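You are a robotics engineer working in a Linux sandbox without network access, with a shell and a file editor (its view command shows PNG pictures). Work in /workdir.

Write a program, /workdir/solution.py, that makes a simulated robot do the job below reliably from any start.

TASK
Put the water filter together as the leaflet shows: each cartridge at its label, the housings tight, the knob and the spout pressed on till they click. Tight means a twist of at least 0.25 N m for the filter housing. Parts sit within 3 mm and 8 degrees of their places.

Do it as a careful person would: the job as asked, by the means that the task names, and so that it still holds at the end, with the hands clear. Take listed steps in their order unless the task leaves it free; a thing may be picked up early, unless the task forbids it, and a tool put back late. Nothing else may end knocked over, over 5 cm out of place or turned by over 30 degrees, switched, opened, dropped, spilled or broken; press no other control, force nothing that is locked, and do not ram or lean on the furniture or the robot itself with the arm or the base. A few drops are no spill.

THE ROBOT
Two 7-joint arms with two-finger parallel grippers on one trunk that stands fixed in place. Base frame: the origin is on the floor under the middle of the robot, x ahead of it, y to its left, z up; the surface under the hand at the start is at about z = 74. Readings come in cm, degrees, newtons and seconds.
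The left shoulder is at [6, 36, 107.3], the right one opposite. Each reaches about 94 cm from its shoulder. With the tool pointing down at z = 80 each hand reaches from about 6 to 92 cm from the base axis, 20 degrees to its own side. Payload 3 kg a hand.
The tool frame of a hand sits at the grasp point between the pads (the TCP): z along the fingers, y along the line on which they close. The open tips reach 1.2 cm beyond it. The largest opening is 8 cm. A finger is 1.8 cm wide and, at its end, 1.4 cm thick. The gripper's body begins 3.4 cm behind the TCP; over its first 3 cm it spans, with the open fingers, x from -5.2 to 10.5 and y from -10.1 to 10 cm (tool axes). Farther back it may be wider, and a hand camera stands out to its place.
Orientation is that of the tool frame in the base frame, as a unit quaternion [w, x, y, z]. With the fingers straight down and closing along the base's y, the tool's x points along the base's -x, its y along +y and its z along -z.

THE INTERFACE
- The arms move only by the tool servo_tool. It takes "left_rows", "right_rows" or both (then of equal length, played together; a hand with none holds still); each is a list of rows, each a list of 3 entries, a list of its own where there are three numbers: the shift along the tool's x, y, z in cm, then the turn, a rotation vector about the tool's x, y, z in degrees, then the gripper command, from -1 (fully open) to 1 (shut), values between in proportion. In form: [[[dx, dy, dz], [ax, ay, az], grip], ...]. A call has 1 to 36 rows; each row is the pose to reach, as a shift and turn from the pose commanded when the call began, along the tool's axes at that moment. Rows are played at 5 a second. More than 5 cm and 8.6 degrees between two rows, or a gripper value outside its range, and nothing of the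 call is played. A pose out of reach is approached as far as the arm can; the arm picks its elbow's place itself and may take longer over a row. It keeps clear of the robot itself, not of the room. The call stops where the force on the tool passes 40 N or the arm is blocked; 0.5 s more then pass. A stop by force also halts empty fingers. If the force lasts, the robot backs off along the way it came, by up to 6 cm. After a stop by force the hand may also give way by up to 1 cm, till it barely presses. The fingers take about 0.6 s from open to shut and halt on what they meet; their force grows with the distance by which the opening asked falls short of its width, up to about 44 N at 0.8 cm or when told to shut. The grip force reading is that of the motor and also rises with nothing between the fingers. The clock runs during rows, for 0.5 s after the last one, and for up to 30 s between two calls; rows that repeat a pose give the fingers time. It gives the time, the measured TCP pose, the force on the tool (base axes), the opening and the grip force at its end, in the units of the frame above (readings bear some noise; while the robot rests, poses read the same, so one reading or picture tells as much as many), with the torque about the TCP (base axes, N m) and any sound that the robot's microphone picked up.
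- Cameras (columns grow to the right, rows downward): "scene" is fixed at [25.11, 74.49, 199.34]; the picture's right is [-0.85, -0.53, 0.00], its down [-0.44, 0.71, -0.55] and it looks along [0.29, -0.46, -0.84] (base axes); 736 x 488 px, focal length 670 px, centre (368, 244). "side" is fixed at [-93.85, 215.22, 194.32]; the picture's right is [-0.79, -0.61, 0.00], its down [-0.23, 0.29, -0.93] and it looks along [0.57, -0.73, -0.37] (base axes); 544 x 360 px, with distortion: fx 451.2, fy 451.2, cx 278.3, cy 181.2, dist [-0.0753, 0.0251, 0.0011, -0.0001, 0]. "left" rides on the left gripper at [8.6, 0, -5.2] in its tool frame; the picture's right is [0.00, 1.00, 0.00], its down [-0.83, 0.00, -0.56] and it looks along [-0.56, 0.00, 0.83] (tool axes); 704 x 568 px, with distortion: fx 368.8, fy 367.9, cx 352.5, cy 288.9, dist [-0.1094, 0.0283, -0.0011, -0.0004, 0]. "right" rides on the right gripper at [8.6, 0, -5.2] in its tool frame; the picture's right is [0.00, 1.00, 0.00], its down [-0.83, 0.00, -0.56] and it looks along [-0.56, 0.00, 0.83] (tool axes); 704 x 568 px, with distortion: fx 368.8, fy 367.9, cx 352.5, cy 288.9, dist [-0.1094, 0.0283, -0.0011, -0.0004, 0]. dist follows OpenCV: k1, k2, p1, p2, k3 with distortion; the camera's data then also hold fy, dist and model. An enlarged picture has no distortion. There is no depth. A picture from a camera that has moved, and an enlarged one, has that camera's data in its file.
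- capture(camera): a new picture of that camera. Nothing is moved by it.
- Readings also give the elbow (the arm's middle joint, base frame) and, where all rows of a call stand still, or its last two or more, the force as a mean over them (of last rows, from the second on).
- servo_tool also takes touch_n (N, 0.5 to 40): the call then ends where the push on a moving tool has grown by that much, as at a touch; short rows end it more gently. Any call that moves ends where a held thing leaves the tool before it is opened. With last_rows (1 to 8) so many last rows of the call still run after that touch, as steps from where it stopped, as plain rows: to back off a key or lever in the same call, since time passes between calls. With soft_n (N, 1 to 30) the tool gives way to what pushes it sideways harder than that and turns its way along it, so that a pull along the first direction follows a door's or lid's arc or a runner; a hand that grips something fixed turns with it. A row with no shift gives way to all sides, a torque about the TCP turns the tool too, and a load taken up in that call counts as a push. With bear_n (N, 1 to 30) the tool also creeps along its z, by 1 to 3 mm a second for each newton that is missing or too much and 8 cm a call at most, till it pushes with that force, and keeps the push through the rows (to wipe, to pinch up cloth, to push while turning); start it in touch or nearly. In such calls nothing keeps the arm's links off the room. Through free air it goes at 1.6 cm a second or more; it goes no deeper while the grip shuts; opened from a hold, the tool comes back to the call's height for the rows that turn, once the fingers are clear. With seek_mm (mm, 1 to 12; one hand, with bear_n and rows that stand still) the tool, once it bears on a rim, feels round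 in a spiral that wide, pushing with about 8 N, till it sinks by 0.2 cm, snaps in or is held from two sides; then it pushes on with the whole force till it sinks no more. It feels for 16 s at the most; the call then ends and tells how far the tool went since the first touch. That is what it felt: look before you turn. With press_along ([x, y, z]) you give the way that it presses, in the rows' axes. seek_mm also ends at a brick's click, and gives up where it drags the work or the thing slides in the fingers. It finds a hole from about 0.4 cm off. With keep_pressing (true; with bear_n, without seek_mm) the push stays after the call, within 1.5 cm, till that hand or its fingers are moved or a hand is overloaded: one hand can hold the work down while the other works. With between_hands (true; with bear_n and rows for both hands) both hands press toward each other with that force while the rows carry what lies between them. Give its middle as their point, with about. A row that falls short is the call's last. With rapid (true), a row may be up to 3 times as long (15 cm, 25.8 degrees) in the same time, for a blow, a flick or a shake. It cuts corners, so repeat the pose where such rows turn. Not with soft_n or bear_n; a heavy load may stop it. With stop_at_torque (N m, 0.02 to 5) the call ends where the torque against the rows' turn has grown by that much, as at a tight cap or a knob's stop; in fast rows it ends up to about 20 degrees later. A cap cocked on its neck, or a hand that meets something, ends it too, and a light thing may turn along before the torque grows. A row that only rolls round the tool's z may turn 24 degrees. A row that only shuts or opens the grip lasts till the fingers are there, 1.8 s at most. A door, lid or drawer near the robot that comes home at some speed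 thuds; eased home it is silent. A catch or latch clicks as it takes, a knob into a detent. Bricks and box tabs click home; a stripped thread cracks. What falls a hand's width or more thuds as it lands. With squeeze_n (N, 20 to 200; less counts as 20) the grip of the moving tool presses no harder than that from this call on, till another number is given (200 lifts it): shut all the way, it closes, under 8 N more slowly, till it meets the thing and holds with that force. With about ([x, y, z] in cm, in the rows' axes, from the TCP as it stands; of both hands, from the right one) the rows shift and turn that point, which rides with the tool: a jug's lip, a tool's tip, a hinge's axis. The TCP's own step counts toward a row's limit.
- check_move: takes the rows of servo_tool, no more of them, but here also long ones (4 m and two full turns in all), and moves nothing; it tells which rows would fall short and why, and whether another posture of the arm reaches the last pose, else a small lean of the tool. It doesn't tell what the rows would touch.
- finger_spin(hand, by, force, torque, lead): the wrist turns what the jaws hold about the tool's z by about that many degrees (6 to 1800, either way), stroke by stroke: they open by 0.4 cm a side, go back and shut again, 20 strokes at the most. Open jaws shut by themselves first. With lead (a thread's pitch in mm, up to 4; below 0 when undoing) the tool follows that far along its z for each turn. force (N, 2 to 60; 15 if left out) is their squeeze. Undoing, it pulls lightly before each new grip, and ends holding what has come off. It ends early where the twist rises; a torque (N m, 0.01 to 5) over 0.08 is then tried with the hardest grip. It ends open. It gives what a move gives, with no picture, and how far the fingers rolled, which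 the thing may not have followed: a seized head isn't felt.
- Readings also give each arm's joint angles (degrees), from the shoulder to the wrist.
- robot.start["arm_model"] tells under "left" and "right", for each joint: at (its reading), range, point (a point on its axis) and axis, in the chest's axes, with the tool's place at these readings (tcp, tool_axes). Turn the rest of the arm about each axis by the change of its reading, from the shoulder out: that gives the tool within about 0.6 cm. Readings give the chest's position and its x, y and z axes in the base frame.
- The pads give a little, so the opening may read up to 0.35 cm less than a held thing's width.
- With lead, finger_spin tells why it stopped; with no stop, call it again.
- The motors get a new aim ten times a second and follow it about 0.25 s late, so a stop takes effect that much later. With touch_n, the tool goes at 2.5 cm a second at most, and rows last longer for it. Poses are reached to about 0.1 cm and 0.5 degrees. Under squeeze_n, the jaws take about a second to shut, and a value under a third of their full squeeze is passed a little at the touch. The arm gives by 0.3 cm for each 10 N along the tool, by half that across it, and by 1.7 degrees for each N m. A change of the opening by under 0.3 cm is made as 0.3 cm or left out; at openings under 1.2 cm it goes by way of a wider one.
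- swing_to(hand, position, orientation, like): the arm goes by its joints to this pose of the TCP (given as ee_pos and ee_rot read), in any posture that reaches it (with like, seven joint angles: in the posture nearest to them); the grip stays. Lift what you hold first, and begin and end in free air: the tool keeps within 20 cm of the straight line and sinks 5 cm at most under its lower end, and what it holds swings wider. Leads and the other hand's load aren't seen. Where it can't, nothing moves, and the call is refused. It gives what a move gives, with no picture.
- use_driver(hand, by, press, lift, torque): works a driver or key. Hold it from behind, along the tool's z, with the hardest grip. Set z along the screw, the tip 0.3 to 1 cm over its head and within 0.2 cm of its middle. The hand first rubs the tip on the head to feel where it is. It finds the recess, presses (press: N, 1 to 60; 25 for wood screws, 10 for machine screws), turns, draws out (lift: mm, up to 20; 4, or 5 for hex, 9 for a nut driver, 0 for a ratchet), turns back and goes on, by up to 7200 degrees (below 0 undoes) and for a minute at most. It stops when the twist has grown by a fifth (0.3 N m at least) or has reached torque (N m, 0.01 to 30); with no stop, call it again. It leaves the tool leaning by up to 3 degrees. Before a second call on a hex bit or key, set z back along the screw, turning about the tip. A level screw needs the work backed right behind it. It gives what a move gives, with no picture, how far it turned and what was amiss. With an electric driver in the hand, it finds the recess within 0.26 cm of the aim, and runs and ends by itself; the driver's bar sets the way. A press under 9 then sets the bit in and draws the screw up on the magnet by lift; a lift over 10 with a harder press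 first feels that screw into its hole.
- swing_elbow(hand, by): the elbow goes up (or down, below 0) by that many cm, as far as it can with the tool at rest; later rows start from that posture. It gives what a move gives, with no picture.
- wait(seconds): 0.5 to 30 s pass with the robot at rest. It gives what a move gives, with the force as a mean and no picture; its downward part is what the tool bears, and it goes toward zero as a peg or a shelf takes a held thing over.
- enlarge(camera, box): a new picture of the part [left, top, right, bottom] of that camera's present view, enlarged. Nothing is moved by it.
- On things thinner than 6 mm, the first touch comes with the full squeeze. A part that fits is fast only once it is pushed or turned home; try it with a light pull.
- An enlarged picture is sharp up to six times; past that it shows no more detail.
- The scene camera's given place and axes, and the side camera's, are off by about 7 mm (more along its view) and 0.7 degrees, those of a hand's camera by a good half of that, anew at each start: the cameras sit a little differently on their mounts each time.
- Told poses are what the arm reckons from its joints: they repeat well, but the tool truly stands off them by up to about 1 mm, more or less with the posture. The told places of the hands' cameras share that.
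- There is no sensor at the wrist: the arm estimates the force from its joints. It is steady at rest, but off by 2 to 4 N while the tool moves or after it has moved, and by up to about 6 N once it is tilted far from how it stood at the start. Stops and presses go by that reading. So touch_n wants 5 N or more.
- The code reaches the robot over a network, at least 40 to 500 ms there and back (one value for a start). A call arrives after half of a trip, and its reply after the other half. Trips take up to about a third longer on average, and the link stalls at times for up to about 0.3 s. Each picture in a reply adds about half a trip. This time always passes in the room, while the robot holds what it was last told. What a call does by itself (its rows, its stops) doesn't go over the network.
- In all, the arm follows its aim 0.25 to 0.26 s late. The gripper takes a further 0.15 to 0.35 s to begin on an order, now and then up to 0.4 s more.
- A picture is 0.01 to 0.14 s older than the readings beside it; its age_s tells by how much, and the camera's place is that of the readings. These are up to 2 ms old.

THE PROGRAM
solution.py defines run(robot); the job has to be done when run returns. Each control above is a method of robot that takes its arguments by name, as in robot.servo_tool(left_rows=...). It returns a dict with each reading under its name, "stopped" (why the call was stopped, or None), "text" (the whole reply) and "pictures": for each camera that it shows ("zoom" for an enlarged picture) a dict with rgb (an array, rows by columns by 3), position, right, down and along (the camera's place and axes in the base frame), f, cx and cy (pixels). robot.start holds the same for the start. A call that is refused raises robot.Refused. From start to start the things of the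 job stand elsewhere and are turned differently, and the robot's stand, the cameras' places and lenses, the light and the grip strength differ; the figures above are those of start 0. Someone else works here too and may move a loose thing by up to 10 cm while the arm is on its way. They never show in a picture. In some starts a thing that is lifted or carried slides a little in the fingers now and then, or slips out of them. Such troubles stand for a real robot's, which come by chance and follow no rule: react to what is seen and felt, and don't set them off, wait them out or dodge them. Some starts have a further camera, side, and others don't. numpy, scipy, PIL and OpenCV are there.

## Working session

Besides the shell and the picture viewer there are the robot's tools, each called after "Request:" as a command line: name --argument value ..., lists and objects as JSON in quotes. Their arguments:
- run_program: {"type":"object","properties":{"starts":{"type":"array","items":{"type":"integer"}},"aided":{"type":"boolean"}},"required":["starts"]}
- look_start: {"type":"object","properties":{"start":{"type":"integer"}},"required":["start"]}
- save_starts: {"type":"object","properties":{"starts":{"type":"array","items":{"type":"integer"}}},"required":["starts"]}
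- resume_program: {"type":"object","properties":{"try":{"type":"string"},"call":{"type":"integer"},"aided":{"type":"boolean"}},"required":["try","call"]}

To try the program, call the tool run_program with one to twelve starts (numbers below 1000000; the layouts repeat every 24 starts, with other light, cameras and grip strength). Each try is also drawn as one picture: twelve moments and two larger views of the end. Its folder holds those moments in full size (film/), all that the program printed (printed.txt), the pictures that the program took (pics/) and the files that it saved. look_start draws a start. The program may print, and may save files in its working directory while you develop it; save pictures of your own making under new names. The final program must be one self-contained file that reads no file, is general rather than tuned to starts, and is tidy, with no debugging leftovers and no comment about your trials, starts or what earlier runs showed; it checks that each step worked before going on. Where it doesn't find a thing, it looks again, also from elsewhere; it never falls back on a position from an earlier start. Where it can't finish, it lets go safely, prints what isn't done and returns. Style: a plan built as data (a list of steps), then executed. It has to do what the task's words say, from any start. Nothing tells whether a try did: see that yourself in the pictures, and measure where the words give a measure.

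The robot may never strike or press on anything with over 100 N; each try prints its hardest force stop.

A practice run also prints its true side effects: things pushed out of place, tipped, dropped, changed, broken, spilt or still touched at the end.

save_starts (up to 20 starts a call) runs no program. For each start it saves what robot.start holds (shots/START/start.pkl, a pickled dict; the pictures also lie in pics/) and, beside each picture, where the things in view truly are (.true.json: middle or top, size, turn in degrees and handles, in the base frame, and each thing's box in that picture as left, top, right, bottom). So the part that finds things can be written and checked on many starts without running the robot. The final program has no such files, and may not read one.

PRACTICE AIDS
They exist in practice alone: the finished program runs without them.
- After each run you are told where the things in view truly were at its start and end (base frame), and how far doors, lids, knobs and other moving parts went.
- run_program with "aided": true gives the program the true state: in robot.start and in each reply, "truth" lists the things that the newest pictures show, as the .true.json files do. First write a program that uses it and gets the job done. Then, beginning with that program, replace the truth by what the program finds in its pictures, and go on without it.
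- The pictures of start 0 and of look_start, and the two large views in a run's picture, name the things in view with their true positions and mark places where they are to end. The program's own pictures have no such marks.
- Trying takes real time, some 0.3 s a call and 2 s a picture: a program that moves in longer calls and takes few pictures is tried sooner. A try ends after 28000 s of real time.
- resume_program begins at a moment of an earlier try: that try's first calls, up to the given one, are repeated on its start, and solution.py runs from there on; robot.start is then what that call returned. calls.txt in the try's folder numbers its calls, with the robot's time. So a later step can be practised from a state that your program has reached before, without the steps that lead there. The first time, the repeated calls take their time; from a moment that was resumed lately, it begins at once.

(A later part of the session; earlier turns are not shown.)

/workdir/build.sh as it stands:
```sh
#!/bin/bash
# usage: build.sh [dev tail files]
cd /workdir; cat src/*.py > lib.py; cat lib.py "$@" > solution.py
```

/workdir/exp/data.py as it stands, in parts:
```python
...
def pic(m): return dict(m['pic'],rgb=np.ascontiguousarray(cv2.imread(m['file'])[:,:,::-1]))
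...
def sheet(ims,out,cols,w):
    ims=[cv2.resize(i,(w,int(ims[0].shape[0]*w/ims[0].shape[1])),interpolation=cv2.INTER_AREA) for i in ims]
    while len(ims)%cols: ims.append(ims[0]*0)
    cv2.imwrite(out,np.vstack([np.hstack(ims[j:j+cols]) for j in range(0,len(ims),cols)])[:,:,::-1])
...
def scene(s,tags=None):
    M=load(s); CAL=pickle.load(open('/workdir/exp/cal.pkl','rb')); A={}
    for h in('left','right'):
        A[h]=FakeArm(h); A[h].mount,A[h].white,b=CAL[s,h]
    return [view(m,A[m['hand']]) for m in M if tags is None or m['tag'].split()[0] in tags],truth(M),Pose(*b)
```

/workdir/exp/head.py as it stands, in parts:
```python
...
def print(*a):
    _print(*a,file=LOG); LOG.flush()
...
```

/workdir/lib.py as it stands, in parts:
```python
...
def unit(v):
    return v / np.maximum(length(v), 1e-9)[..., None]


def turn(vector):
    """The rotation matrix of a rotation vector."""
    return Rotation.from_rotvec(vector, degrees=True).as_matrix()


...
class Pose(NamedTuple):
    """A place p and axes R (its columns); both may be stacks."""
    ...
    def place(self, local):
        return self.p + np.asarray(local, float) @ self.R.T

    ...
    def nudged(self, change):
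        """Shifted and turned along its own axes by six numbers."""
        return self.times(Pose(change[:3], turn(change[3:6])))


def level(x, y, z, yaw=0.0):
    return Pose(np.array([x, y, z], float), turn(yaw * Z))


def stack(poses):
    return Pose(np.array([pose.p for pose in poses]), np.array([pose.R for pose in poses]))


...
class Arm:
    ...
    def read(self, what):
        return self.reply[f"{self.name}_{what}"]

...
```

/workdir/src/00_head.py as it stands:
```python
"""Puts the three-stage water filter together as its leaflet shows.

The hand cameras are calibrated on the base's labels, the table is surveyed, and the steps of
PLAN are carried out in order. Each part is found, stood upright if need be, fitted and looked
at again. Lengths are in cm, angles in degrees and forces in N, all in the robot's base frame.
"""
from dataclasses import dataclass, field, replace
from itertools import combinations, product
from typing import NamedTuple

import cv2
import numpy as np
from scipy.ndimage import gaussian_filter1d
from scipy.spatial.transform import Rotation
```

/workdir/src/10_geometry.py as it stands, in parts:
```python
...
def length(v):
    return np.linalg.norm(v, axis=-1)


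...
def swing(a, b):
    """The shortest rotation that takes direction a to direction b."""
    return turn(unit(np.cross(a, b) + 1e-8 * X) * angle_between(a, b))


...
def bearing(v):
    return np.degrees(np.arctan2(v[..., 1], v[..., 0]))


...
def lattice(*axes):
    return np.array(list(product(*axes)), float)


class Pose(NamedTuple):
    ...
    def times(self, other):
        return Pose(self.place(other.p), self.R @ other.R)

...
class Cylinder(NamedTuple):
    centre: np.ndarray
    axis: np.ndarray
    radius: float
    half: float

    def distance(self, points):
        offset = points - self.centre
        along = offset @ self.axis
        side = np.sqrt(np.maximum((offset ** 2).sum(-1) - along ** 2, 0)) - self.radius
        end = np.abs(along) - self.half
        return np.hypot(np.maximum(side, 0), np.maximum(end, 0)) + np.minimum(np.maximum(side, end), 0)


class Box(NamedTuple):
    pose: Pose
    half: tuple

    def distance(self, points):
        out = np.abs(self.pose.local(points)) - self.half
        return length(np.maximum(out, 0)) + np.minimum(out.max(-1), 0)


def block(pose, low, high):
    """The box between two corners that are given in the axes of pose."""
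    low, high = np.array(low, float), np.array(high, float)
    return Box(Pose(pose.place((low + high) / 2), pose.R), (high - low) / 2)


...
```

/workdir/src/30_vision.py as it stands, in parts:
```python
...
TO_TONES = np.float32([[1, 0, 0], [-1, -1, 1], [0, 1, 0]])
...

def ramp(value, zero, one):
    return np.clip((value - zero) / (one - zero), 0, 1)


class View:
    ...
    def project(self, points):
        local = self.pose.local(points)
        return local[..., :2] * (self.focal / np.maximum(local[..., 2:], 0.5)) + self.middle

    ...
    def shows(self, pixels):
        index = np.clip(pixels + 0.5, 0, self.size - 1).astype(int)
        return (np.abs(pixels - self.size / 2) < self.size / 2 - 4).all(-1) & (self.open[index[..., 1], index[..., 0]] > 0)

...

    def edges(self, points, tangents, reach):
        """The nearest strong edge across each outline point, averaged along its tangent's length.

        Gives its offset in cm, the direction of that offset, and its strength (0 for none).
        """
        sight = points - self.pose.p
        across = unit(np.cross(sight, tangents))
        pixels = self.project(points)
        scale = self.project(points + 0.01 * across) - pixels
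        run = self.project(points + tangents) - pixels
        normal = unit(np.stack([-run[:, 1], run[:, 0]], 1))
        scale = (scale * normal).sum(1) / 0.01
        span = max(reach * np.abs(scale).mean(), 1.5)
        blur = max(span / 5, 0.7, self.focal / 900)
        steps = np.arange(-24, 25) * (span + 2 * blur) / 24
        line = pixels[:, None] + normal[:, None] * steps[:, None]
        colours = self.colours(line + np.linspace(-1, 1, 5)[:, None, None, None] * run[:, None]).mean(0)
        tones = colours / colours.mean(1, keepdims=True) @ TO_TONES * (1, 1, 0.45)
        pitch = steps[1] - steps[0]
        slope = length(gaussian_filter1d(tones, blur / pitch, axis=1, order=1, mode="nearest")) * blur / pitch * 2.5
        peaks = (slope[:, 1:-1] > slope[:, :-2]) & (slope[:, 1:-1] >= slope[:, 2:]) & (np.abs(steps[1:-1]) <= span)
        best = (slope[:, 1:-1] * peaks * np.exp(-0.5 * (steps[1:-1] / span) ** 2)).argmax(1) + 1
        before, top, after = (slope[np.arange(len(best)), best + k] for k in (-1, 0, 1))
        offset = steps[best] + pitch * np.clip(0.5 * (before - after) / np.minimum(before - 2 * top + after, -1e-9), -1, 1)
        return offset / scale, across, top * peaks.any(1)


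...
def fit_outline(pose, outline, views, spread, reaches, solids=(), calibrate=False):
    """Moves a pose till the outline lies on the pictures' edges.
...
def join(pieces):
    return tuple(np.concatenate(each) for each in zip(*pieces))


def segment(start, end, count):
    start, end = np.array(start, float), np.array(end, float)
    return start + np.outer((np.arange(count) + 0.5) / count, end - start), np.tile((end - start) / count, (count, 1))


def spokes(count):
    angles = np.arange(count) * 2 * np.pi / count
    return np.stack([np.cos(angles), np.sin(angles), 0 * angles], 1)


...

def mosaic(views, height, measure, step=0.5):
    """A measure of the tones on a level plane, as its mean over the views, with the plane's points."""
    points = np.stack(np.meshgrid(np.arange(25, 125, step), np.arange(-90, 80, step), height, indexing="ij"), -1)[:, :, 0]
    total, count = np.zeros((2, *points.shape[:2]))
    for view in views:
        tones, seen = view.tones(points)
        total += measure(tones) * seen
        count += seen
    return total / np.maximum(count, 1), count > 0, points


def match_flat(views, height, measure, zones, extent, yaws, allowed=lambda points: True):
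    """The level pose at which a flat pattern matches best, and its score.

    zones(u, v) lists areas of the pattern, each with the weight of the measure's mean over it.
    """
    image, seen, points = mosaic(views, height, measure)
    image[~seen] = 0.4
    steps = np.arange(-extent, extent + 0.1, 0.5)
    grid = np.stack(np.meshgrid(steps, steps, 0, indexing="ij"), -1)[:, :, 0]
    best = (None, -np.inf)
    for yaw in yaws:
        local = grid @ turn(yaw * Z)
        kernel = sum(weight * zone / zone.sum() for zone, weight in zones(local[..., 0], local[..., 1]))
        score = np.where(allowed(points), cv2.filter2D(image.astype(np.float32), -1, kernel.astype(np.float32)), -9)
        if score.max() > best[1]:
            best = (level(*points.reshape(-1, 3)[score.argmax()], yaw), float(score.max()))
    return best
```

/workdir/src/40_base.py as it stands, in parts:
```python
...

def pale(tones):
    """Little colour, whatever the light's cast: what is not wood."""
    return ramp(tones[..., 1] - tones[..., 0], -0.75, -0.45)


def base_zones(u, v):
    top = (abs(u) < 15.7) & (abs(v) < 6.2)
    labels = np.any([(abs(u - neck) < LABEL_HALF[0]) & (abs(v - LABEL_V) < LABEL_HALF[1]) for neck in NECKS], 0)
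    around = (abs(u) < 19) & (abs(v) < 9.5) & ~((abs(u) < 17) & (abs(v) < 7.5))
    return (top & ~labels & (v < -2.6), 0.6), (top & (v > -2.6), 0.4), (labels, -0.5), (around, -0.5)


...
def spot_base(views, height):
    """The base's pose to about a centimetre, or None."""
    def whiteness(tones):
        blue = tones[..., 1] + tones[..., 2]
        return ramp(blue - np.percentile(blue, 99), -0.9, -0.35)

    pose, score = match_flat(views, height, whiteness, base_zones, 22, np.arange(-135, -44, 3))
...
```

View /workdir/v/a.png

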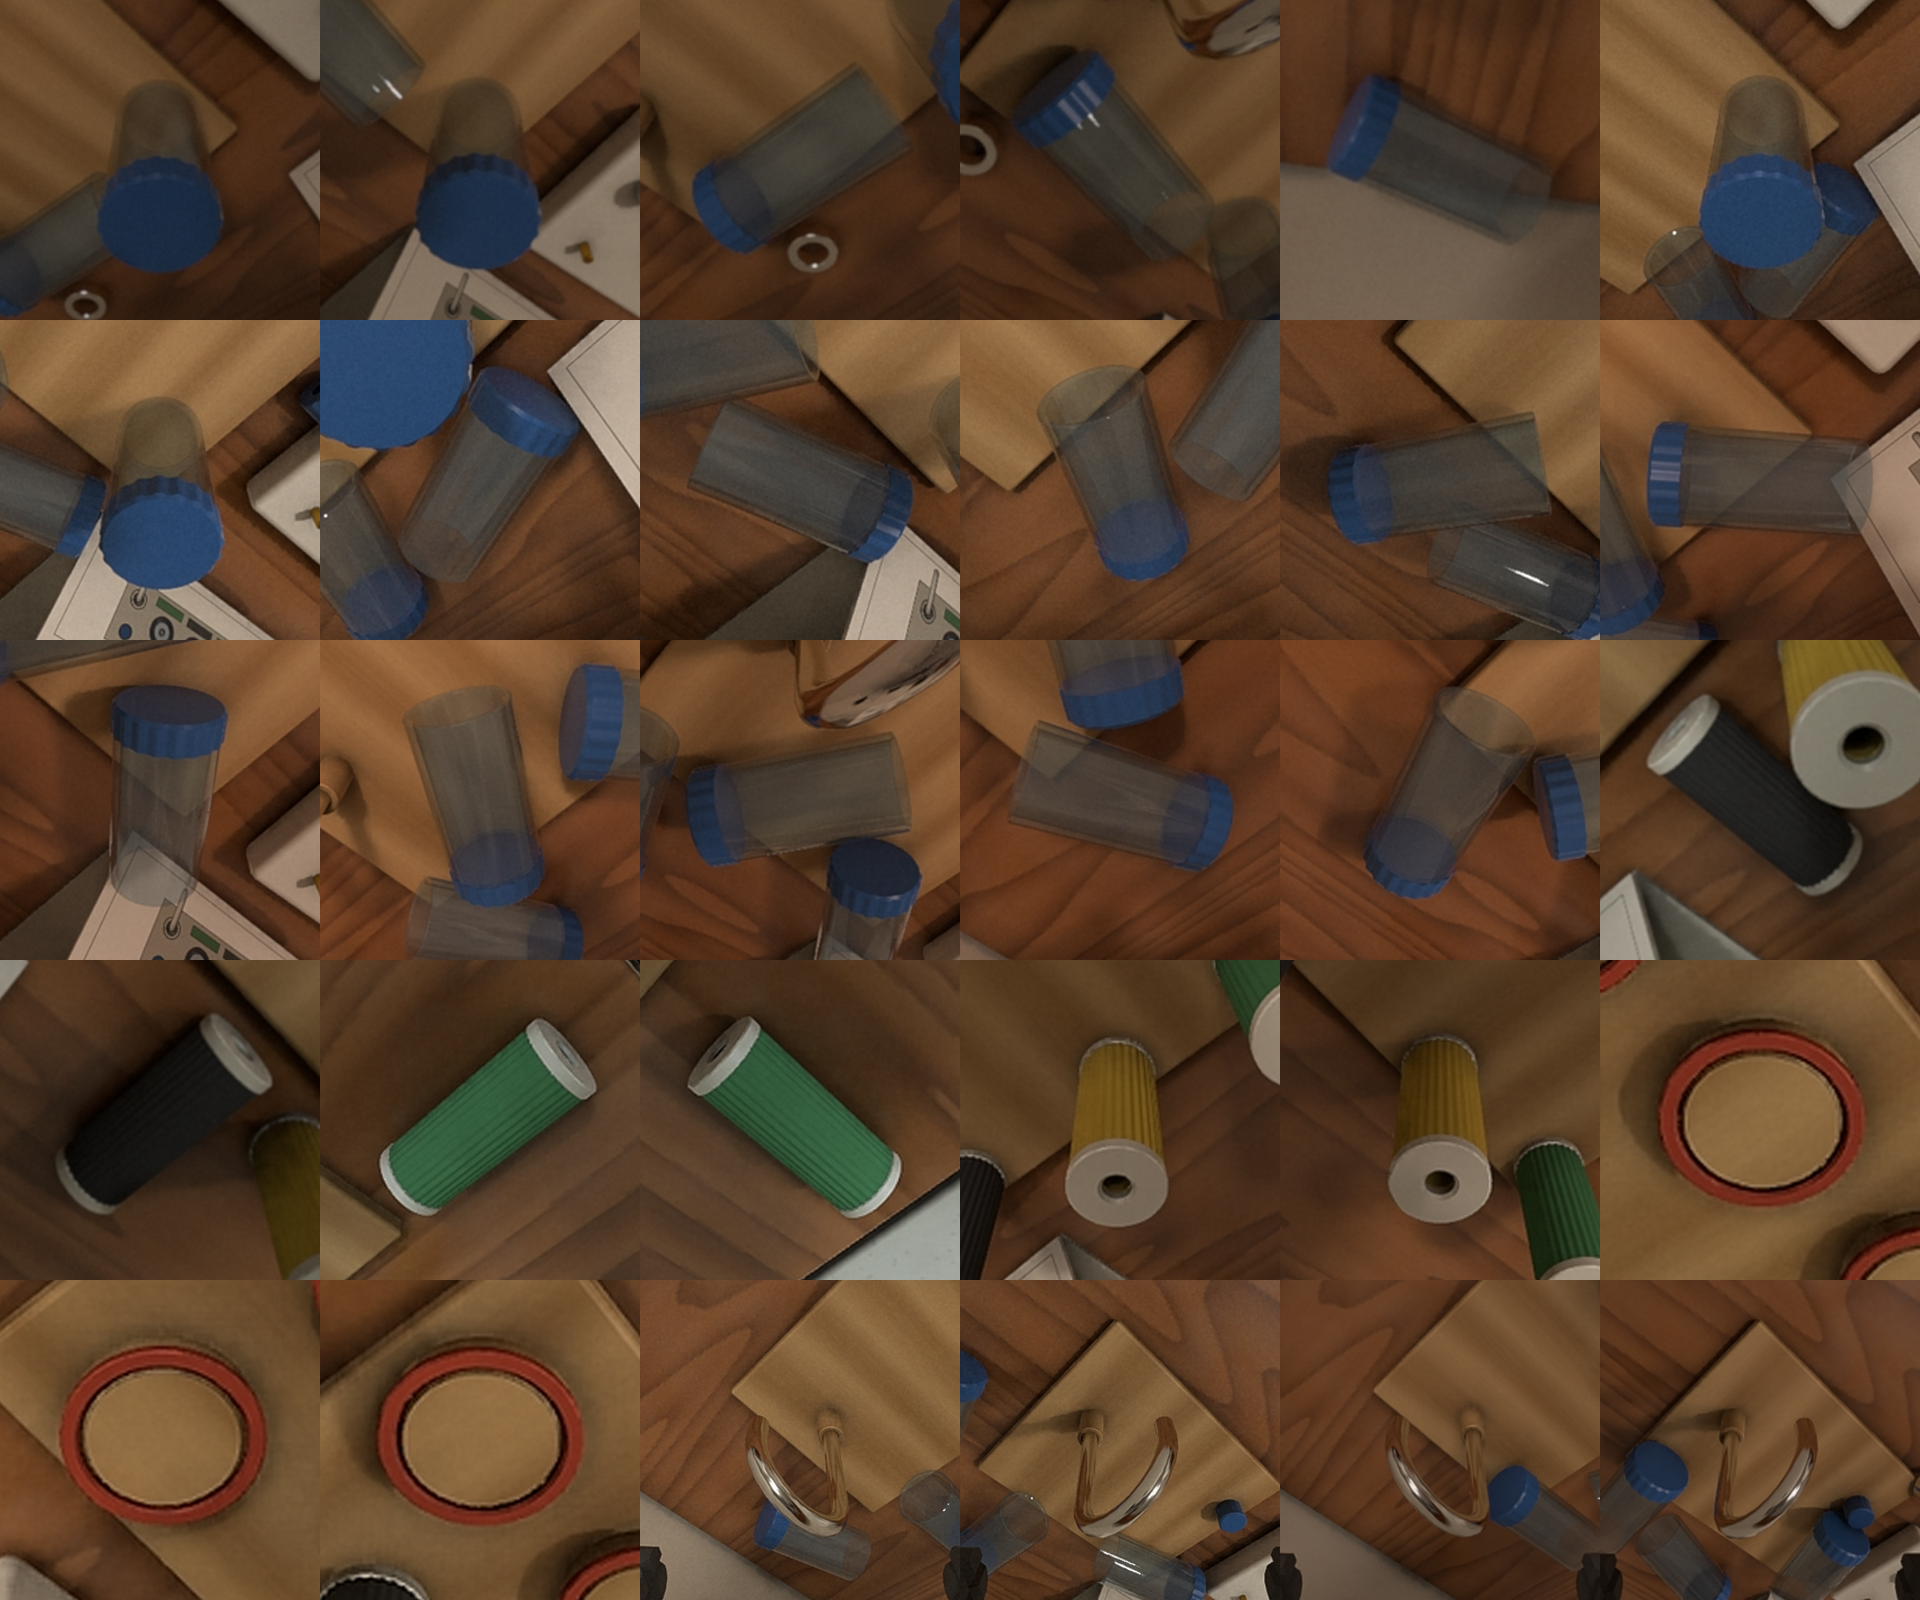

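```bash
cd /workdir && python3 - <<'E'
import re
p='src/30_vision.py'; s=open(p).read()
a=s.index('def mosaic(')
s=s[:a]+'''def mosaic(views, height, measure, step=0.5):
    """measure(view, points) on a level plane, as its mean over the views, with the plane's points."""
    points = np.stack(np.meshgrid(np.arange(25, 125, step), np.arange(-90, 80, step), height, indexing="ij"), -1)[:, :, 0]
    total, count = np.zeros((2, *points.shape[:2]))
    for view in views:
        values, seen = measure(view, points)
        total += values * seen
        count += seen
    return total / np.maximum(count, 1), count > 0, points


def match_flat(views, height, measure, zones, extent, yaws, allowed=lambda points: True):
    """The level pose at which a flat pattern matches best, and its score.

    zones(u, v) lists areas of the pattern, each with the weight of the measure's mean over it.
    """
    image, seen, points = mosaic(views, height, measure)
    image[~seen] = 0.4
    steps = np.arange(-extent, extent + 0.1, 0.5)
    grid = np.stack(np.meshgrid(steps, steps, 0, indexing="ij"), -1)[:, :, 0]
    best = (None, -np.inf)
    for yaw in yaws:
        local = grid @ turn(yaw * Z)
        kernel = sum(weight * zone / zone.sum() for zone, weight in zones(local[..., 0], local[..., 1]))
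        score = np.where(allowed(points), cv2.filter2D(image.astype(np.float32), -1, kernel.astype(np.float32)), -9)
        if score.max() > best[1]:
            best = (level(*points.reshape(-1, 3)[score.argmax()], yaw), float(score.max()))
    return best


class Skin(NamedTuple):
    """Points on and round a thing, with the way each faces, the colour it shows and its weight."""
    points: np.ndarray
    normals: np.ndarray
    colours: np.ndarray
    weights: np.ndarray


def patch(points, normals, colour, weight):
    points = np.array(points, float).reshape(-1, 3)
    return points, np.broadcast_to(normals, points.shape), np.full(len(points), colour), np.full(len(points), weight / len(points))


def band(radius, heights, colour, weight):
    return patch([radius * spokes(12) + z * Z for z in heights], np.tile(spokes(12), (len(heights), 1)), colour, weight)


def face(z, radii, colour, weight):
    return patch([radius * spokes(12) + z * Z for radius in radii], np.sign(z) * Z, colour, weight)


def skin_of(*patches):
    return Skin(*join(patches))


def likeness(poses, skin, views):
    """For a stack of poses: the share of the skin that shows its colours, and in how many views it is seen."""
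    axes = poses.R.transpose(0, 2, 1)
    points, normals = poses.p[:, None] + skin.points @ axes, skin.normals @ axes
    total, count, looks = np.zeros((3, len(points)))
    for view in views:
        facing = np.maximum((normals @ unit(view.pose.p - poses.p)[..., None])[..., 0], 0) * skin.weights
        facing /= facing.sum(1, keepdims=True) + 1e-9
        shares, seen = view.shades(points, skin.colours)
        total += (facing * seen * shares).sum(1)
        looks += (facing * seen).sum(1)
    return total / (looks + 0.15), looks


def climb(pose, rate, spread, rounds=9):
    """The pose near this one that rate(poses) puts highest, by ever narrower sampling; and its rating."""
    draws = np.random.default_rng(0).normal(size=(rounds, 60, 6)) * spread
    for narrowing, changes in zip(np.geomspace(1, 0.15, rounds), draws):
        changes = narrowing * changes
        ratings = rate(Pose(pose.place(changes[:, :3]), pose.R @ turn(changes[:, 3:])))
        pose = pose.nudged(changes[np.argsort(ratings)[-7:]].mean(0))
    return pose, rate(stack([pose]))[0]
'''
s=s.replace('''def ramp(value, zero, one):
    return np.clip((value - zero) / (one - zero), 0, 1)
''','''BLUE, GREEN, YELLOW, RED, BLACK, WHITE, GLASS, PALE, WOOD, PINE = range(10)


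def ramp(value, zero, one):
    return np.clip((value - zero) / (one - zero), 0, 1)


def colour_shares(tones):
    """How far tones are each of the colours above, from 0 to 1."""
    red, blue, light = np.moveaxis(tones, -1, 0)
    wood = ramp(red - blue, 0.25, 0.55)
    is_blue = ramp(blue - red, 0.05, 0.35) * ramp(blue, -0.05, 0.1)
    green = ramp(-red, 0.12, 0.3) * ramp(-blue, 0.05, 0.2)
    yellow = ramp(-blue - 1.5 * red, 0.15, 0.4) * ramp(-blue, 0.45, 0.65)
    pale = (1 - wood) * (1 - is_blue) * (1 - green)
    dark = ramp(-light, 1.0, 1.4)
    return [is_blue, green, yellow, ramp(red + blue, 0.17, 0.35) * ramp(red, 0.3, 0.5), pale * dark,
            pale * ramp(red - blue, 0.35, 0.2) * ramp(light, -1.1, -0.6),
            ramp(red - blue, 0.55, 0.35) * (1 - green) * ramp(-light, 0.2, 0.5), pale, wood,
            wood * ramp(-red - blue, 0.01, 0.08) * ramp(red / (0.01 + abs(blue)), 0.9, 0.75) * (1 - yellow)]
''')
s=s.replace('''    def edges(self''','''    @cached_property
    def shares(self):
        tones = (np.log(self.rgb) - self.arm.white) @ TO_TONES
        return np.stack([(255 * share).astype(np.uint8) for share in colour_shares(tones)], -1)

    def shades(self, points, colours):
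        """How far these points show the colours asked for, and which of them are in sight."""
        pixels = self.project(points)
        index = np.clip(pixels + 0.5, 0, self.size - 1).astype(int)
        return self.shares[index[..., 1], index[..., 0], colours] / 255, self.shows(pixels)

    def edges(self''')
s=s.replace("total, count, looks = np.zeros((3, len(points)))","total, looks = np.zeros((2, len(points)))")
open(p,'w').write(s)
p='src/00_head.py'; s=open(p).read()
s=s.replace("from itertools","from functools import cached_property\nfrom itertools")
open(p,'w').write(s)
p='src/40_base.py'; s=open(p).read()
a=s.index('def pale('); b=s.index('def base_zones')
s=s[:a]+s[b:]
s=s.replace('''    def whiteness(tones):
        blue = tones[..., 1] + tones[..., 2]
        return ramp(blue - np.percentile(blue, 99), -0.9, -0.35)
''','''    def whiteness(view, points):
        tones, seen = view.tones(points)
        blue = tones[..., 1] + tones[..., 2]
        return ramp(blue - np.percentile(blue, 99), -0.9, -0.35), seen
''')
open(p,'w').write(s)
E
./build.sh; cd exp; export OMP_NUM_THREADS=1 OPENBLAS_NUM_THREADS=1; cat > t4.py <<'E'
from data import *
import time
ims=[]
for s,k in ((24,0),(29,5),(35,5),(34,0)):
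    V,T,b=scene(s,('survey',)); v=V[k]; t=time.time(); sh=v.shares; print(time.time()-t)
    ims.append(pic(v.meta)['rgb'])
    for tri in ((RED,GREEN,BLUE),(YELLOW,WHITE,BLACK),(PINE,GLASS,PALE)): ims.append(np.ascontiguousarray(sh[:,:,list(tri)]))
sheet(ims,'../v/a.png',4,480)
E
python3 t4.py
```

```text
0.04226422309875488
0.0339815616607666
0.03240084648132324
0.03281545639038086
```

View /workdir/v/a.png

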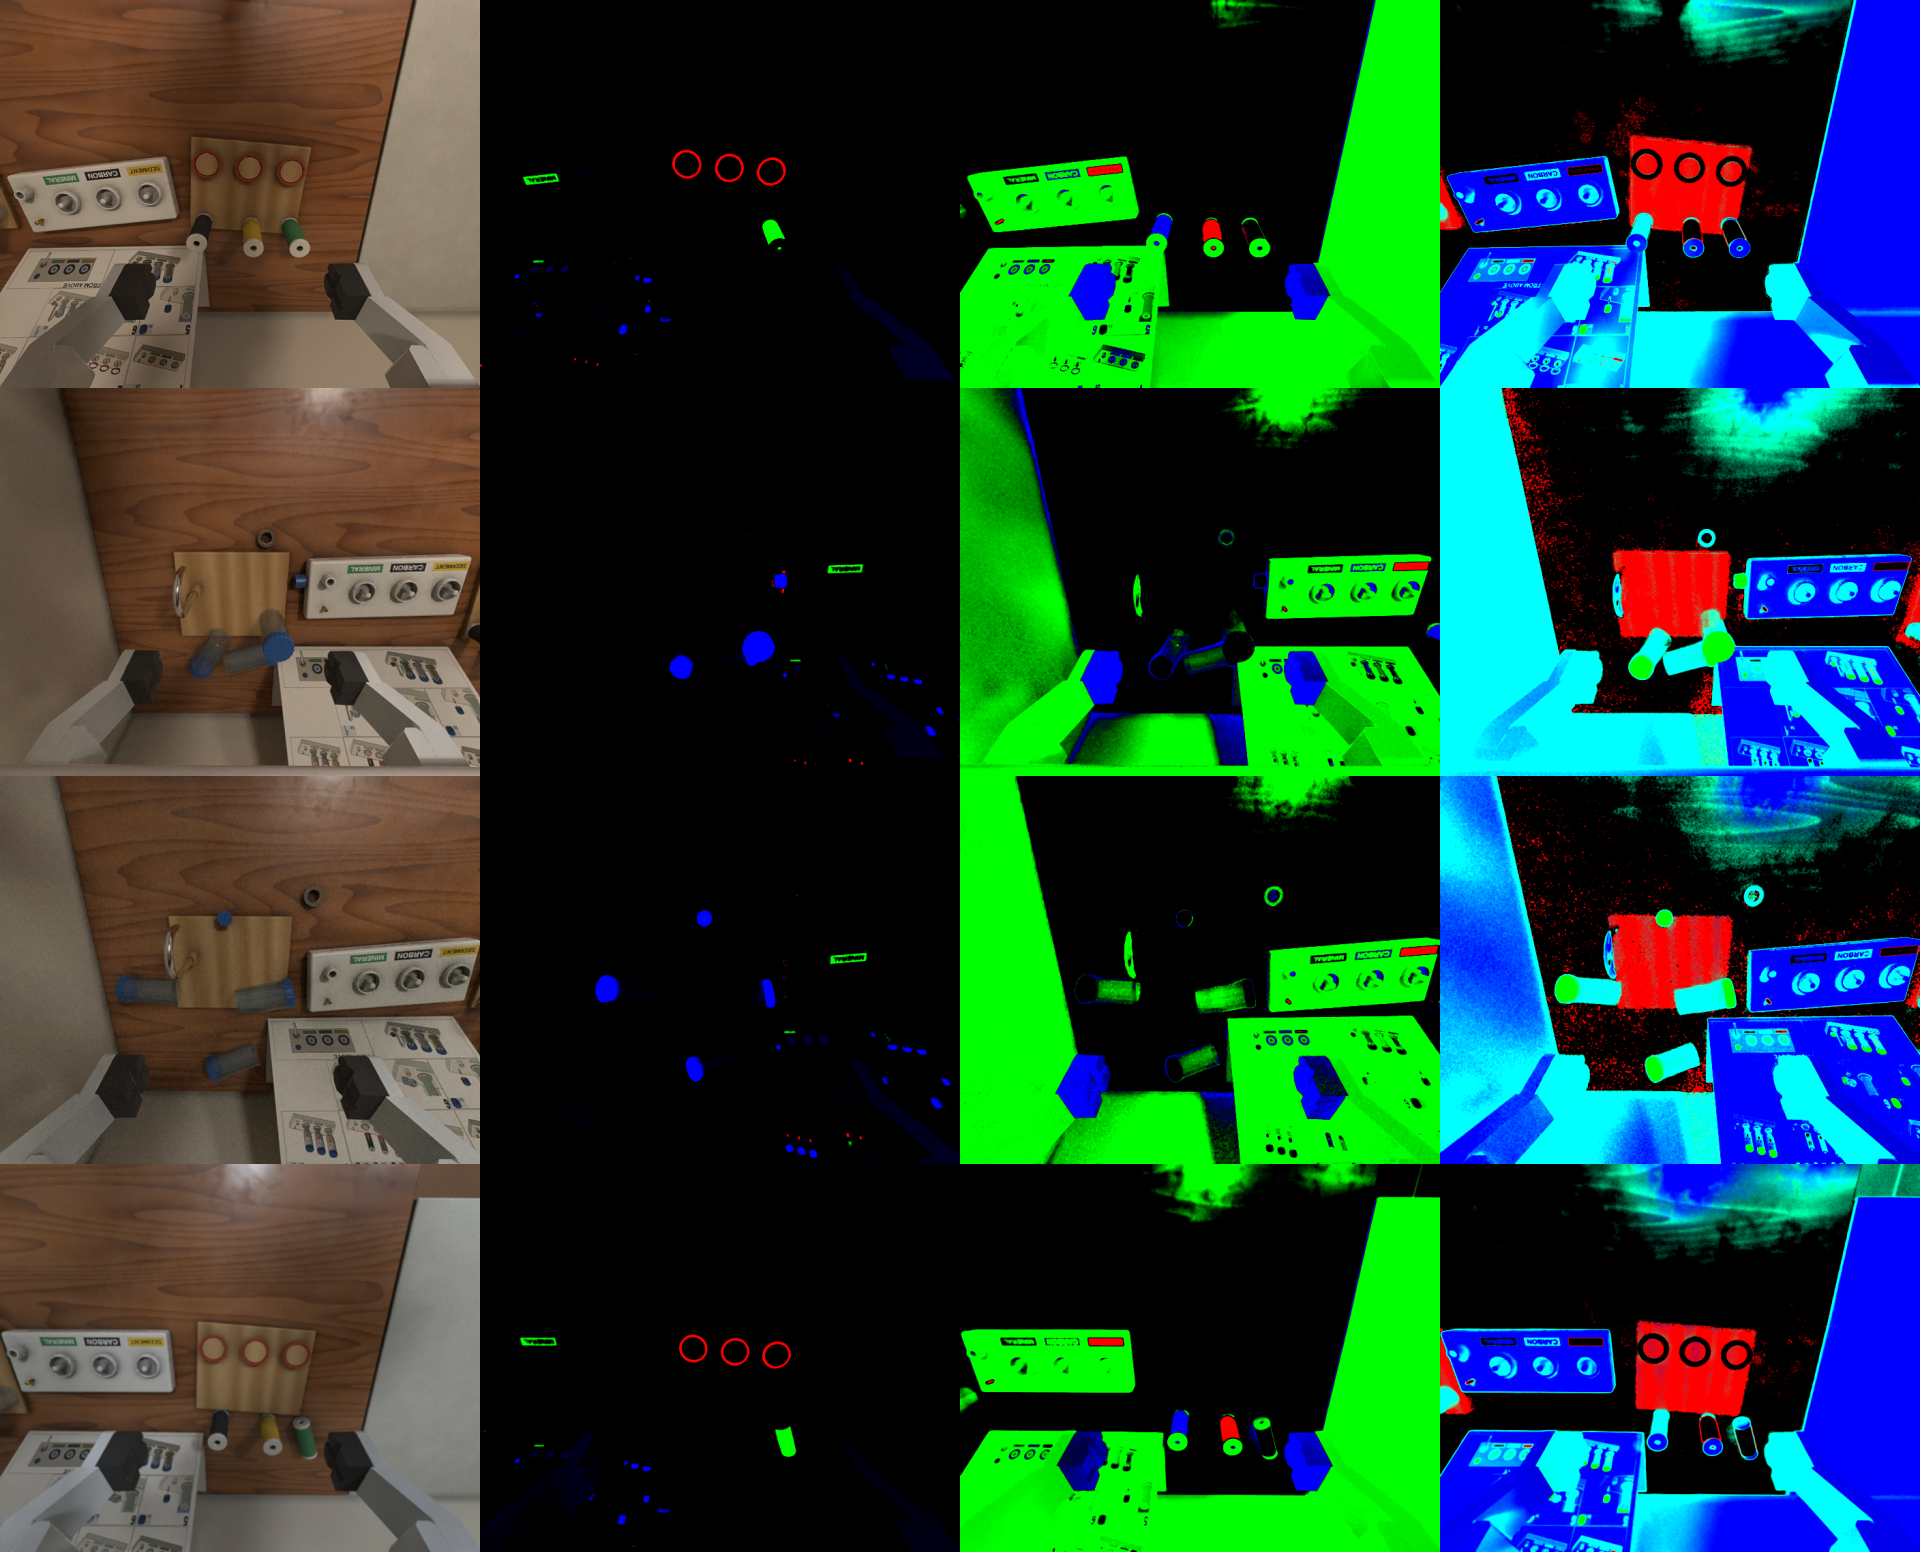

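```bash
cd /workdir && python3 - <<'E'
p='src/30_vision.py'; s=open(p).read()
a=s.index('def mosaic('); b=s.index('class Skin(')
s=s[:a]+s[b:]
s=s.replace("WOOD, PINE = range(10)","WOOD, PINE, TINTED = range(11)")
s=s.replace('''    return [is_blue, green, yellow, ramp(red + blue, 0.17, 0.35) * ramp(red, 0.3, 0.5), pale * dark,
            pale * ramp(red - blue, 0.35, 0.2) * ramp(light, -1.1, -0.6),
            ramp(red - blue, 0.55, 0.35) * (1 - green) * ramp(-light, 0.2, 0.5), pale, wood,
            wood * ramp(-red - blue, 0.01, 0.08) * ramp(red / (0.01 + abs(blue)), 0.9, 0.75) * (1 - yellow)]
''','''    white = pale * ramp(red - blue, 0.35, 0.2) * ramp(light, -1.1, -0.6)
    glass = ramp(red - blue, 0.55, 0.35) * (1 - green) * ramp(-light, 0.2, 0.5)
    pine = wood * ramp(-red - blue, 0.01, 0.08) * ramp(red / (0.01 + abs(blue)), 0.9, 0.75) * (1 - yellow)
    is_red = ramp(red + blue, 0.17, 0.35) * ramp(red, 0.3, 0.5)
    return is_blue, green, yellow, is_red, pale * dark, white, glass, pale, wood, pine, 1 - white
''').replace("    dark = ramp(-light, 1.0, 1.4)\n","").replace("pale * dark","pale * ramp(-light, 1.0, 1.4)")
s+='''

def spot(skin, views, places, yaws):
    """The level pose, near one of these places and yaws, at which a skin matches best; and its likeness."""
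    def rate(poses):
        return likeness(poses, skin, views)[0]

    ratings = np.array([rate(Pose(places, turn(yaw * Z)[None])) for yaw in yaws])
    yaw, place = np.unravel_index(ratings.argmax(), ratings.shape)
    return climb(level(*places[place], yaws[yaw]), rate, (1, 1, 0, 0, 0, 3 if len(yaws) > 1 else 0))
'''
open(p,'w').write(s)
p='src/10_geometry.py'; s=open(p).read()
s=s.replace('''    half: float

''','''    half: float

    def moved(self, pose):
        return Cylinder(pose.place(self.centre), pose.R @ self.axis, self.radius, self.half)

''').replace('''    half: tuple

''','''    half: tuple

    def moved(self, pose):
        return Box(pose.times(self.pose), self.half)

''').replace('''def block(pose, low, high):
    """The box between two corners that are given in the axes of pose."""
    low, high = np.array(low, float), np.array(high, float)
    return Box(Pose(pose.place((low + high) / 2), pose.R), (high - low) / 2)
''','''def block(low, high):
    low, high = np.array(low, float), np.array(high, float)
    return Box(level(*(low + high) / 2), (high - low) / 2)


def post(foot, radius, height):
    return Cylinder(np.array(foot, float) + height / 2 * Z, Z, radius, height / 2)
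''')
open(p,'w').write(s)
E
rm src/40_base.py
cat > src/40_shapes.py <<'E'


# ---------------------------------------------------------------------------- what stands about

TABLE = 74.0
BOARD_TOP = TABLE + 1.2
PEG_SHOULDER = TABLE + 2.1
BASE_TOP = TABLE + 3.5

# The base's axes: x along it toward the spout's end, y away from the labels, z from its top.
NECKS = [np.array([x, 0.0, 0.0]) for x in (-12.0, -3.5, 5.0)]
LABELS = [neck - 4.7 * Y for neck in NECKS]
STEM = np.array([12.5, 3.6, 0.0])
SOCKET = np.array([12.5, -2.8, 0.0])
HOLDER = np.array([7.5, -2.2, 0.0])
SLOPE = np.array([0.0, 9.6, 26.5])


@dataclass(eq=False)
class Shape:
    """How a thing looks and what room it takes, in its own axes."""
    name: str
    skin: Skin
    outline: Callable
    solids: list


def frame(half_x, half_y, step=2.5):
    """Points along the sides of a level rectangle."""
    xs, ys = (np.linspace(-half, half, int(2 * half / step) + 2) for half in (half_x, half_y))
    return np.vstack([lattice(xs, (-half_y, half_y), (0,)), lattice((-half_x, half_x), ys[1:-1], (0,))])


def rectangle(middle, half_x, half_y, step):
    corners = np.array([(-1, -1, 0), (1, -1, 0), (1, 1, 0), (-1, 1, 0)]) * (half_x, half_y, 0) + middle
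    return join([segment(corners[k - 1], corners[k], round(2 * (half_y, half_x)[k % 2] / step) + 2) for k in range(4)])


def board(name, solids):
    skin = skin_of(patch([frame(11.2, 9.2), frame(11.2, 9.2) * 0.8], Z, PINE, 1), patch(frame(13, 11), Z, TINTED, -1))
    skin = skin_of(patch([frame(11.2, 9.2), frame(11.2, 9.2) * 0.8], Z, PINE, 1), patch(frame(13, 11), Z, NOT_PINE, 0.6))
    return Shape(name, skin, lambda eye: rectangle(0, 12, 10, 1), [block((-12, -10, -1.2), (12, 10, 0)), *solids])


ROOM = Shape(
    "room",
    skin_of(*[patch(np.vstack([lattice(np.arange(-55, -3, 3), side * np.array([0.7, 2]), (0,)),
                               lattice(side * np.array([-0.7, -2]), np.r_[3:30:2, 92:115:2], (0,))]), Z, colour, 1)
              for side, colour in ((1, WOOD), (-1, PALE))]),
    None,
    [block((-82, -9, -50), (9, 200, 0)), block((0, -9, -50), (50, 200, 200)), block((-150, -50, -50), (9, -0.5, 200))])

LEAFLET = Shape(
    "leaflet",
    skin_of(patch([x * X + share * SLOPE for x in np.linspace(-20.3, 20.3, 15) for share in (0.03, 0.1, 0.25)], Z, PALE, 1),
            patch(lattice(np.linspace(-20, 20, 15), (-0.8, -2), (0,)), Z, WOOD, 0.7),
            patch([x * X + share * SLOPE for x in (-23.5, -22, 22, 23.5) for share in (0, 0.05, 0.1)], Z, WOOD, 0.5)),
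    lambda eye: join([segment(-21 * X, 21 * X, 40), *[segment(x * X, x * X + SLOPE, 20) for x in (-21, 21)]]),
    [block((-21, 0, 0), (21, length(SLOPE), 0)).moved(Pose(foot * Y, swing(Y, SLOPE * (1, side, 1))))
     for foot, side in ((0, 1), (2 * SLOPE[1], -1))] + [block((-21, 4.8, 0), (21, 14.4, 13))])

BASE = Shape(
    "base",
    skin_of(patch(frame(15, 5.9) * (1, 0.95, 0) + 0.0, Z, WHITE, 0.4),
            patch(lattice(np.linspace(-14, 9, 12), (-3,), (0,)), Z, WHITE, 0.4),
            patch([label + x * X for label in LABELS for x in (-3, -1.5, 0, 1.5, 3)], Z, TINTED, 0.5),
            patch(frame(18, 9) - 3 * Z, Z, WOOD, 0.7)),
    lambda eye: join([rectangle(label, 3.5, 0.89, 0.55) for label in LABELS]),
    [block((-16, -6.5, -3.5), (16, 6.5, 0)), post(STEM, 0.4, 1.6), post(SOCKET, 1.08, 2.2),
     *[post(neck, radius, height) for neck in NECKS for radius, height in ((2.33, 1.3), (0.5, 2.8))]])

SEAL_BOARD = board("seal board", [post((x, -5, 0), radius, height) for x in (-8.5, 0, 8.5)
                                  for radius, height in ((2.72, 0.9),)])
SPOUT_BOARD = board("spout board", [post(HOLDER, 1.1, 3.5)])
E
sed -i '/TINTED, -1/d' src/40_shapes.py
sed -i 's/PINE, TINTED = range(11)/PINE, TINTED, NOT_PINE = range(12)/; s/wood, pine, 1 - white/wood, pine, 1 - white, 1 - pine/' src/30_vision.py
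sed -i 's/from typing import NamedTuple/from typing import Callable, NamedTuple/' src/00_head.py
./build.sh; cd exp; export OMP_NUM_THREADS=1 OPENBLAS_NUM_THREADS=1; cat > t5.py <<'E'
from data import *
import time
ims=[]
for s in range(24,36):
    V,T,b=scene(s,('first','survey',)); N={t['name']:t for t in T}; t0=time.time()
    out=[]
    def rep(n,p,q,ref,yaw): out.append('%s %s %.1f q%.2f'%(n,(p.p-ref)[:2].round(1),bearing(p.R[:,0])-yaw,q))
    v=V[0]; w=v.arm.white.copy(); lg=np.log(v.rgb[v.open>0]); lo,hi=np.percentile(lg[:,2],(96,99)); w2=np.median(lg[(lg[:,2]>=lo)&(lg[:,2]<=hi)],0); out.append('w %s'%((w2-w)@TO_TONES))
    p,q=spot(BASE.skin,V[:1],lattice(np.arange(50,90,1.5),np.arange(-22,22,1.5),(BASE_TOP,)),np.arange(-135,-44,7.5)); rep('base',p,q,b.p,bearing(b.R[:,0]))
    room,q=spot(ROOM.skin,V,lattice(np.arange(90,125,1.),np.arange(-85,-40,1.),(TABLE,)),[0]); rep('room',room,q,b.p,0)
    lf,q=spot(LEAFLET.skin,V,lattice(np.arange(70,105,1.5),np.arange(-25,25,2),(TABLE,)),np.arange(-105,-74,5)); t=N['water filter leaflet']; ref=level(*t['centre'],t['yaw']).place(-9.65*Y); rep('leaf',lf,q,ref,t['yaw'])
    lf,q=fit_outline(lf,LEAFLET.outline,V,(1,1,1e-3,1e-3,1e-3,3),(1,.7,.5,.3)); rep('',lf,q,ref,t['yaw'])
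    print(s,*out); out=[]
    for sh,n,ys in((SEAL_BOARD,'cartridge board',np.arange(10,60,2)),(SPOUT_BOARD,'housing board',np.arange(-60,-10,2))):
        p,q=spot(sh.skin,V,lattice(np.arange(50,90,2),ys,(BOARD_TOP,)),np.arange(-120,-59,10)); t=N[n]; rep(n,p,q,t['centre'],t['yaw'])
        p,q=fit_outline(p,sh.outline,V,(1,1,1e-3,1e-3,1e-3,3),(.7,.5,.3)); rep('',p,q,t['centre'],t['yaw'])
    print('    ',*out,'%.1fs'%(time.time()-t0))
E
python3 t5.py
```

```text
24 w [0.01 0.01 0.  ] base [-0.8 -0.1] -0.0 q0.86 room [ 34.3 -61.2] 0.0 q0.85 leaf [0.3 0.5] -0.3 q0.91  [ 0.3 -0.2] 0.5 q0.76
     cartridge board [-0.9 -0.6] 1.0 q0.80  [-0.1 -0.1] 0.1 q0.75 housing board [-0.2  0.4] 0.0 q0.74  [ 0. -0.] 0.3 q0.74 2.5s
25 w [0.01 0.01 0.09] base [0.7 0.1] -0.4 q0.83 room [ 38.8 -60. ] 0.0 q0.90 leaf [0.1 0.1] -0.1 q0.95  [ 0.4 -0. ] 0.0 q0.76
     cartridge board [-0.9 -0. ] -0.1 q0.84  [-0.1 -0. ] 0.1 q0.79 housing board [-0.4  0.5] 0.1 q0.81  [-0.1 -0. ] -0.2 q0.77 2.0s
26 w [ 0.01 -0.   -0.07] base [-0.6 -0.5] -0.2 q0.85 room [ 34.8 -60.6] 0.0 q0.93 leaf [-0.   0.4] -0.7 q0.94  [ 0.2 -0.1] -0.0 q0.78
     cartridge board [-0.5 -0.4] 0.2 q0.86  [-0.1 -0. ] -0.0 q0.93 housing board [-0.1  0.6] -0.1 q0.81  [-0.2 -0. ] 0.1 q0.77 2.5s
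27 w [0.   0.   0.08] base [-0.6  0.3] -0.6 q0.86 room [ 37.  -60.9] 0.0 q0.92 leaf [0.4 0.3] 1.5 q0.96  [0.3 0. ] 0.4 q0.81
     cartridge board [-0.3 -0.6] -0.6 q0.80  [-0.   0.1] -0.3 q0.87 housing board [-0.5  0.4] 0.1 q0.81  [-0.1  0.1] 0.1 q0.77 2.5s
28 w [ 0.   -0.   -0.01] base [-0.7  0.1] -0.1 q0.86 room [ 36.3 -59.9] 0.0 q0.93 leaf [ 0.2 -1.9] 1.9 q0.90  [ 0.3 -1.1] 0.4 q0.71
     cartridge board [-0.7 -0.2] 0.6 q0.84  [-0.1  0. ] 0.1 q0.86 housing board [-0.5  0.6] -1.8 q0.72  [-0.1  0.1] -0.7 q0.76 2.5s
29 w [ 0.01 -0.   -0.12] base [-0.6 -0.2] -0.1 q0.85 room [ 38.1 -60. ] 0.0 q0.93 leaf [0.1 6.4] -1.1 q0.82  [0.2 6.3] -0.0 q0.64
     cartridge board [-0.9  0.5] 0.2 q0.83  [-0.2  0.1] -0.2 q0.89 housing board [-0.4  0.4] -0.3 q0.85  [-0.1  0.1] -0.1 q0.79 2.4s
30 w [ 0.    0.   -0.08] base [-0.5 -0.1] 0.1 q0.81 room [ 34.8 -60.9] 0.0 q0.92 leaf [0.2 0.1] -1.1 q0.89  [ 0.2 -0.1] -0.2 q0.78
     cartridge board [-0.1 -0. ] -3.4 q0.79  [-0.1 -0.1] -0.2 q0.83 housing board [-0.4  0.1] -0.3 q0.82  [-0.2 -0.1] -0.3 q0.80 2.6s
31 w [ 0.01 -0.    0.03] base [0.7 0.2] -0.2 q0.84 room [ 34.5 -60.1] 0.0 q0.93 leaf [-0.2  6.3] 0.2 q0.89  [0.3 6.1] -0.2 q0.67
     cartridge board [-0.5 -0.1] 1.4 q0.86  [-0.  -0.1] 0.2 q0.93 housing board [-0.4  0.5] 0.2 q0.79  [-0.1  0. ] -0.2 q0.77 2.9s
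32 w [0.01 0.   0.05] base [-0.6  0. ] 0.1 q0.85 room [ 38. -61.] 0.0 q0.93 leaf [ 0.4 -0. ] 1.0 q0.88  [0.3 0. ] 0.6 q0.76
     cartridge board [-0.7  0.1] 0.2 q0.81  [-0.2  0. ] 0.2 q0.75 housing board [-0.4  0.3] -1.3 q0.81  [-0.1  0.1] -0.1 q0.77 2.6s
33 w [ 0.01 -0.   -0.01] base [-3.6 -0.2] 0.3 q0.70 room [ 35.4 -59.8] 0.0 q0.92 leaf [ 0.2 -0.1] 1.3 q0.95  [ 0.2 -0. ] 0.8 q0.79
     cartridge board [-0.7 -0.2] 2.7 q0.81  [-0.2  0.1] 0.3 q0.84 housing board [-0.4  0.9] 3.3 q0.78  [-0.1  0.2] 0.1 q0.67 2.3s
34 w [ 0.   -0.01 -0.1 ] base [-0.8 -0.4] -0.4 q0.84 room [ 39.4 -59.7] 0.0 q0.93 leaf [ 0.3 -0.3] 0.3 q0.89  [0.3 0. ] -0.1 q0.73
     cartridge board [-0.6 -0.7] -0.2 q0.87  [-0.2  0. ] 0.0 q0.91 housing board [-0.3  0.5] -0.2 q0.81  [ 0. -0.] 0.3 q0.76 3.5s
35 w [ 0.01 -0.   -0.  ] base [-0.4  0.1] 0.2 q0.86 room [ 34.  -60.5] 0.0 q0.92 leaf [0.7 0. ] 0.4 q0.93  [ 0.3 -0.1] -0.0 q0.68
     cartridge board [-0.3 -0.5] -2.1 q0.81  [-0.  0.] 0.4 q0.84 housing board [-0.   0.4] -0.5 q0.76  [-0.2  0. ] -0.2 q0.69 2.4s
```

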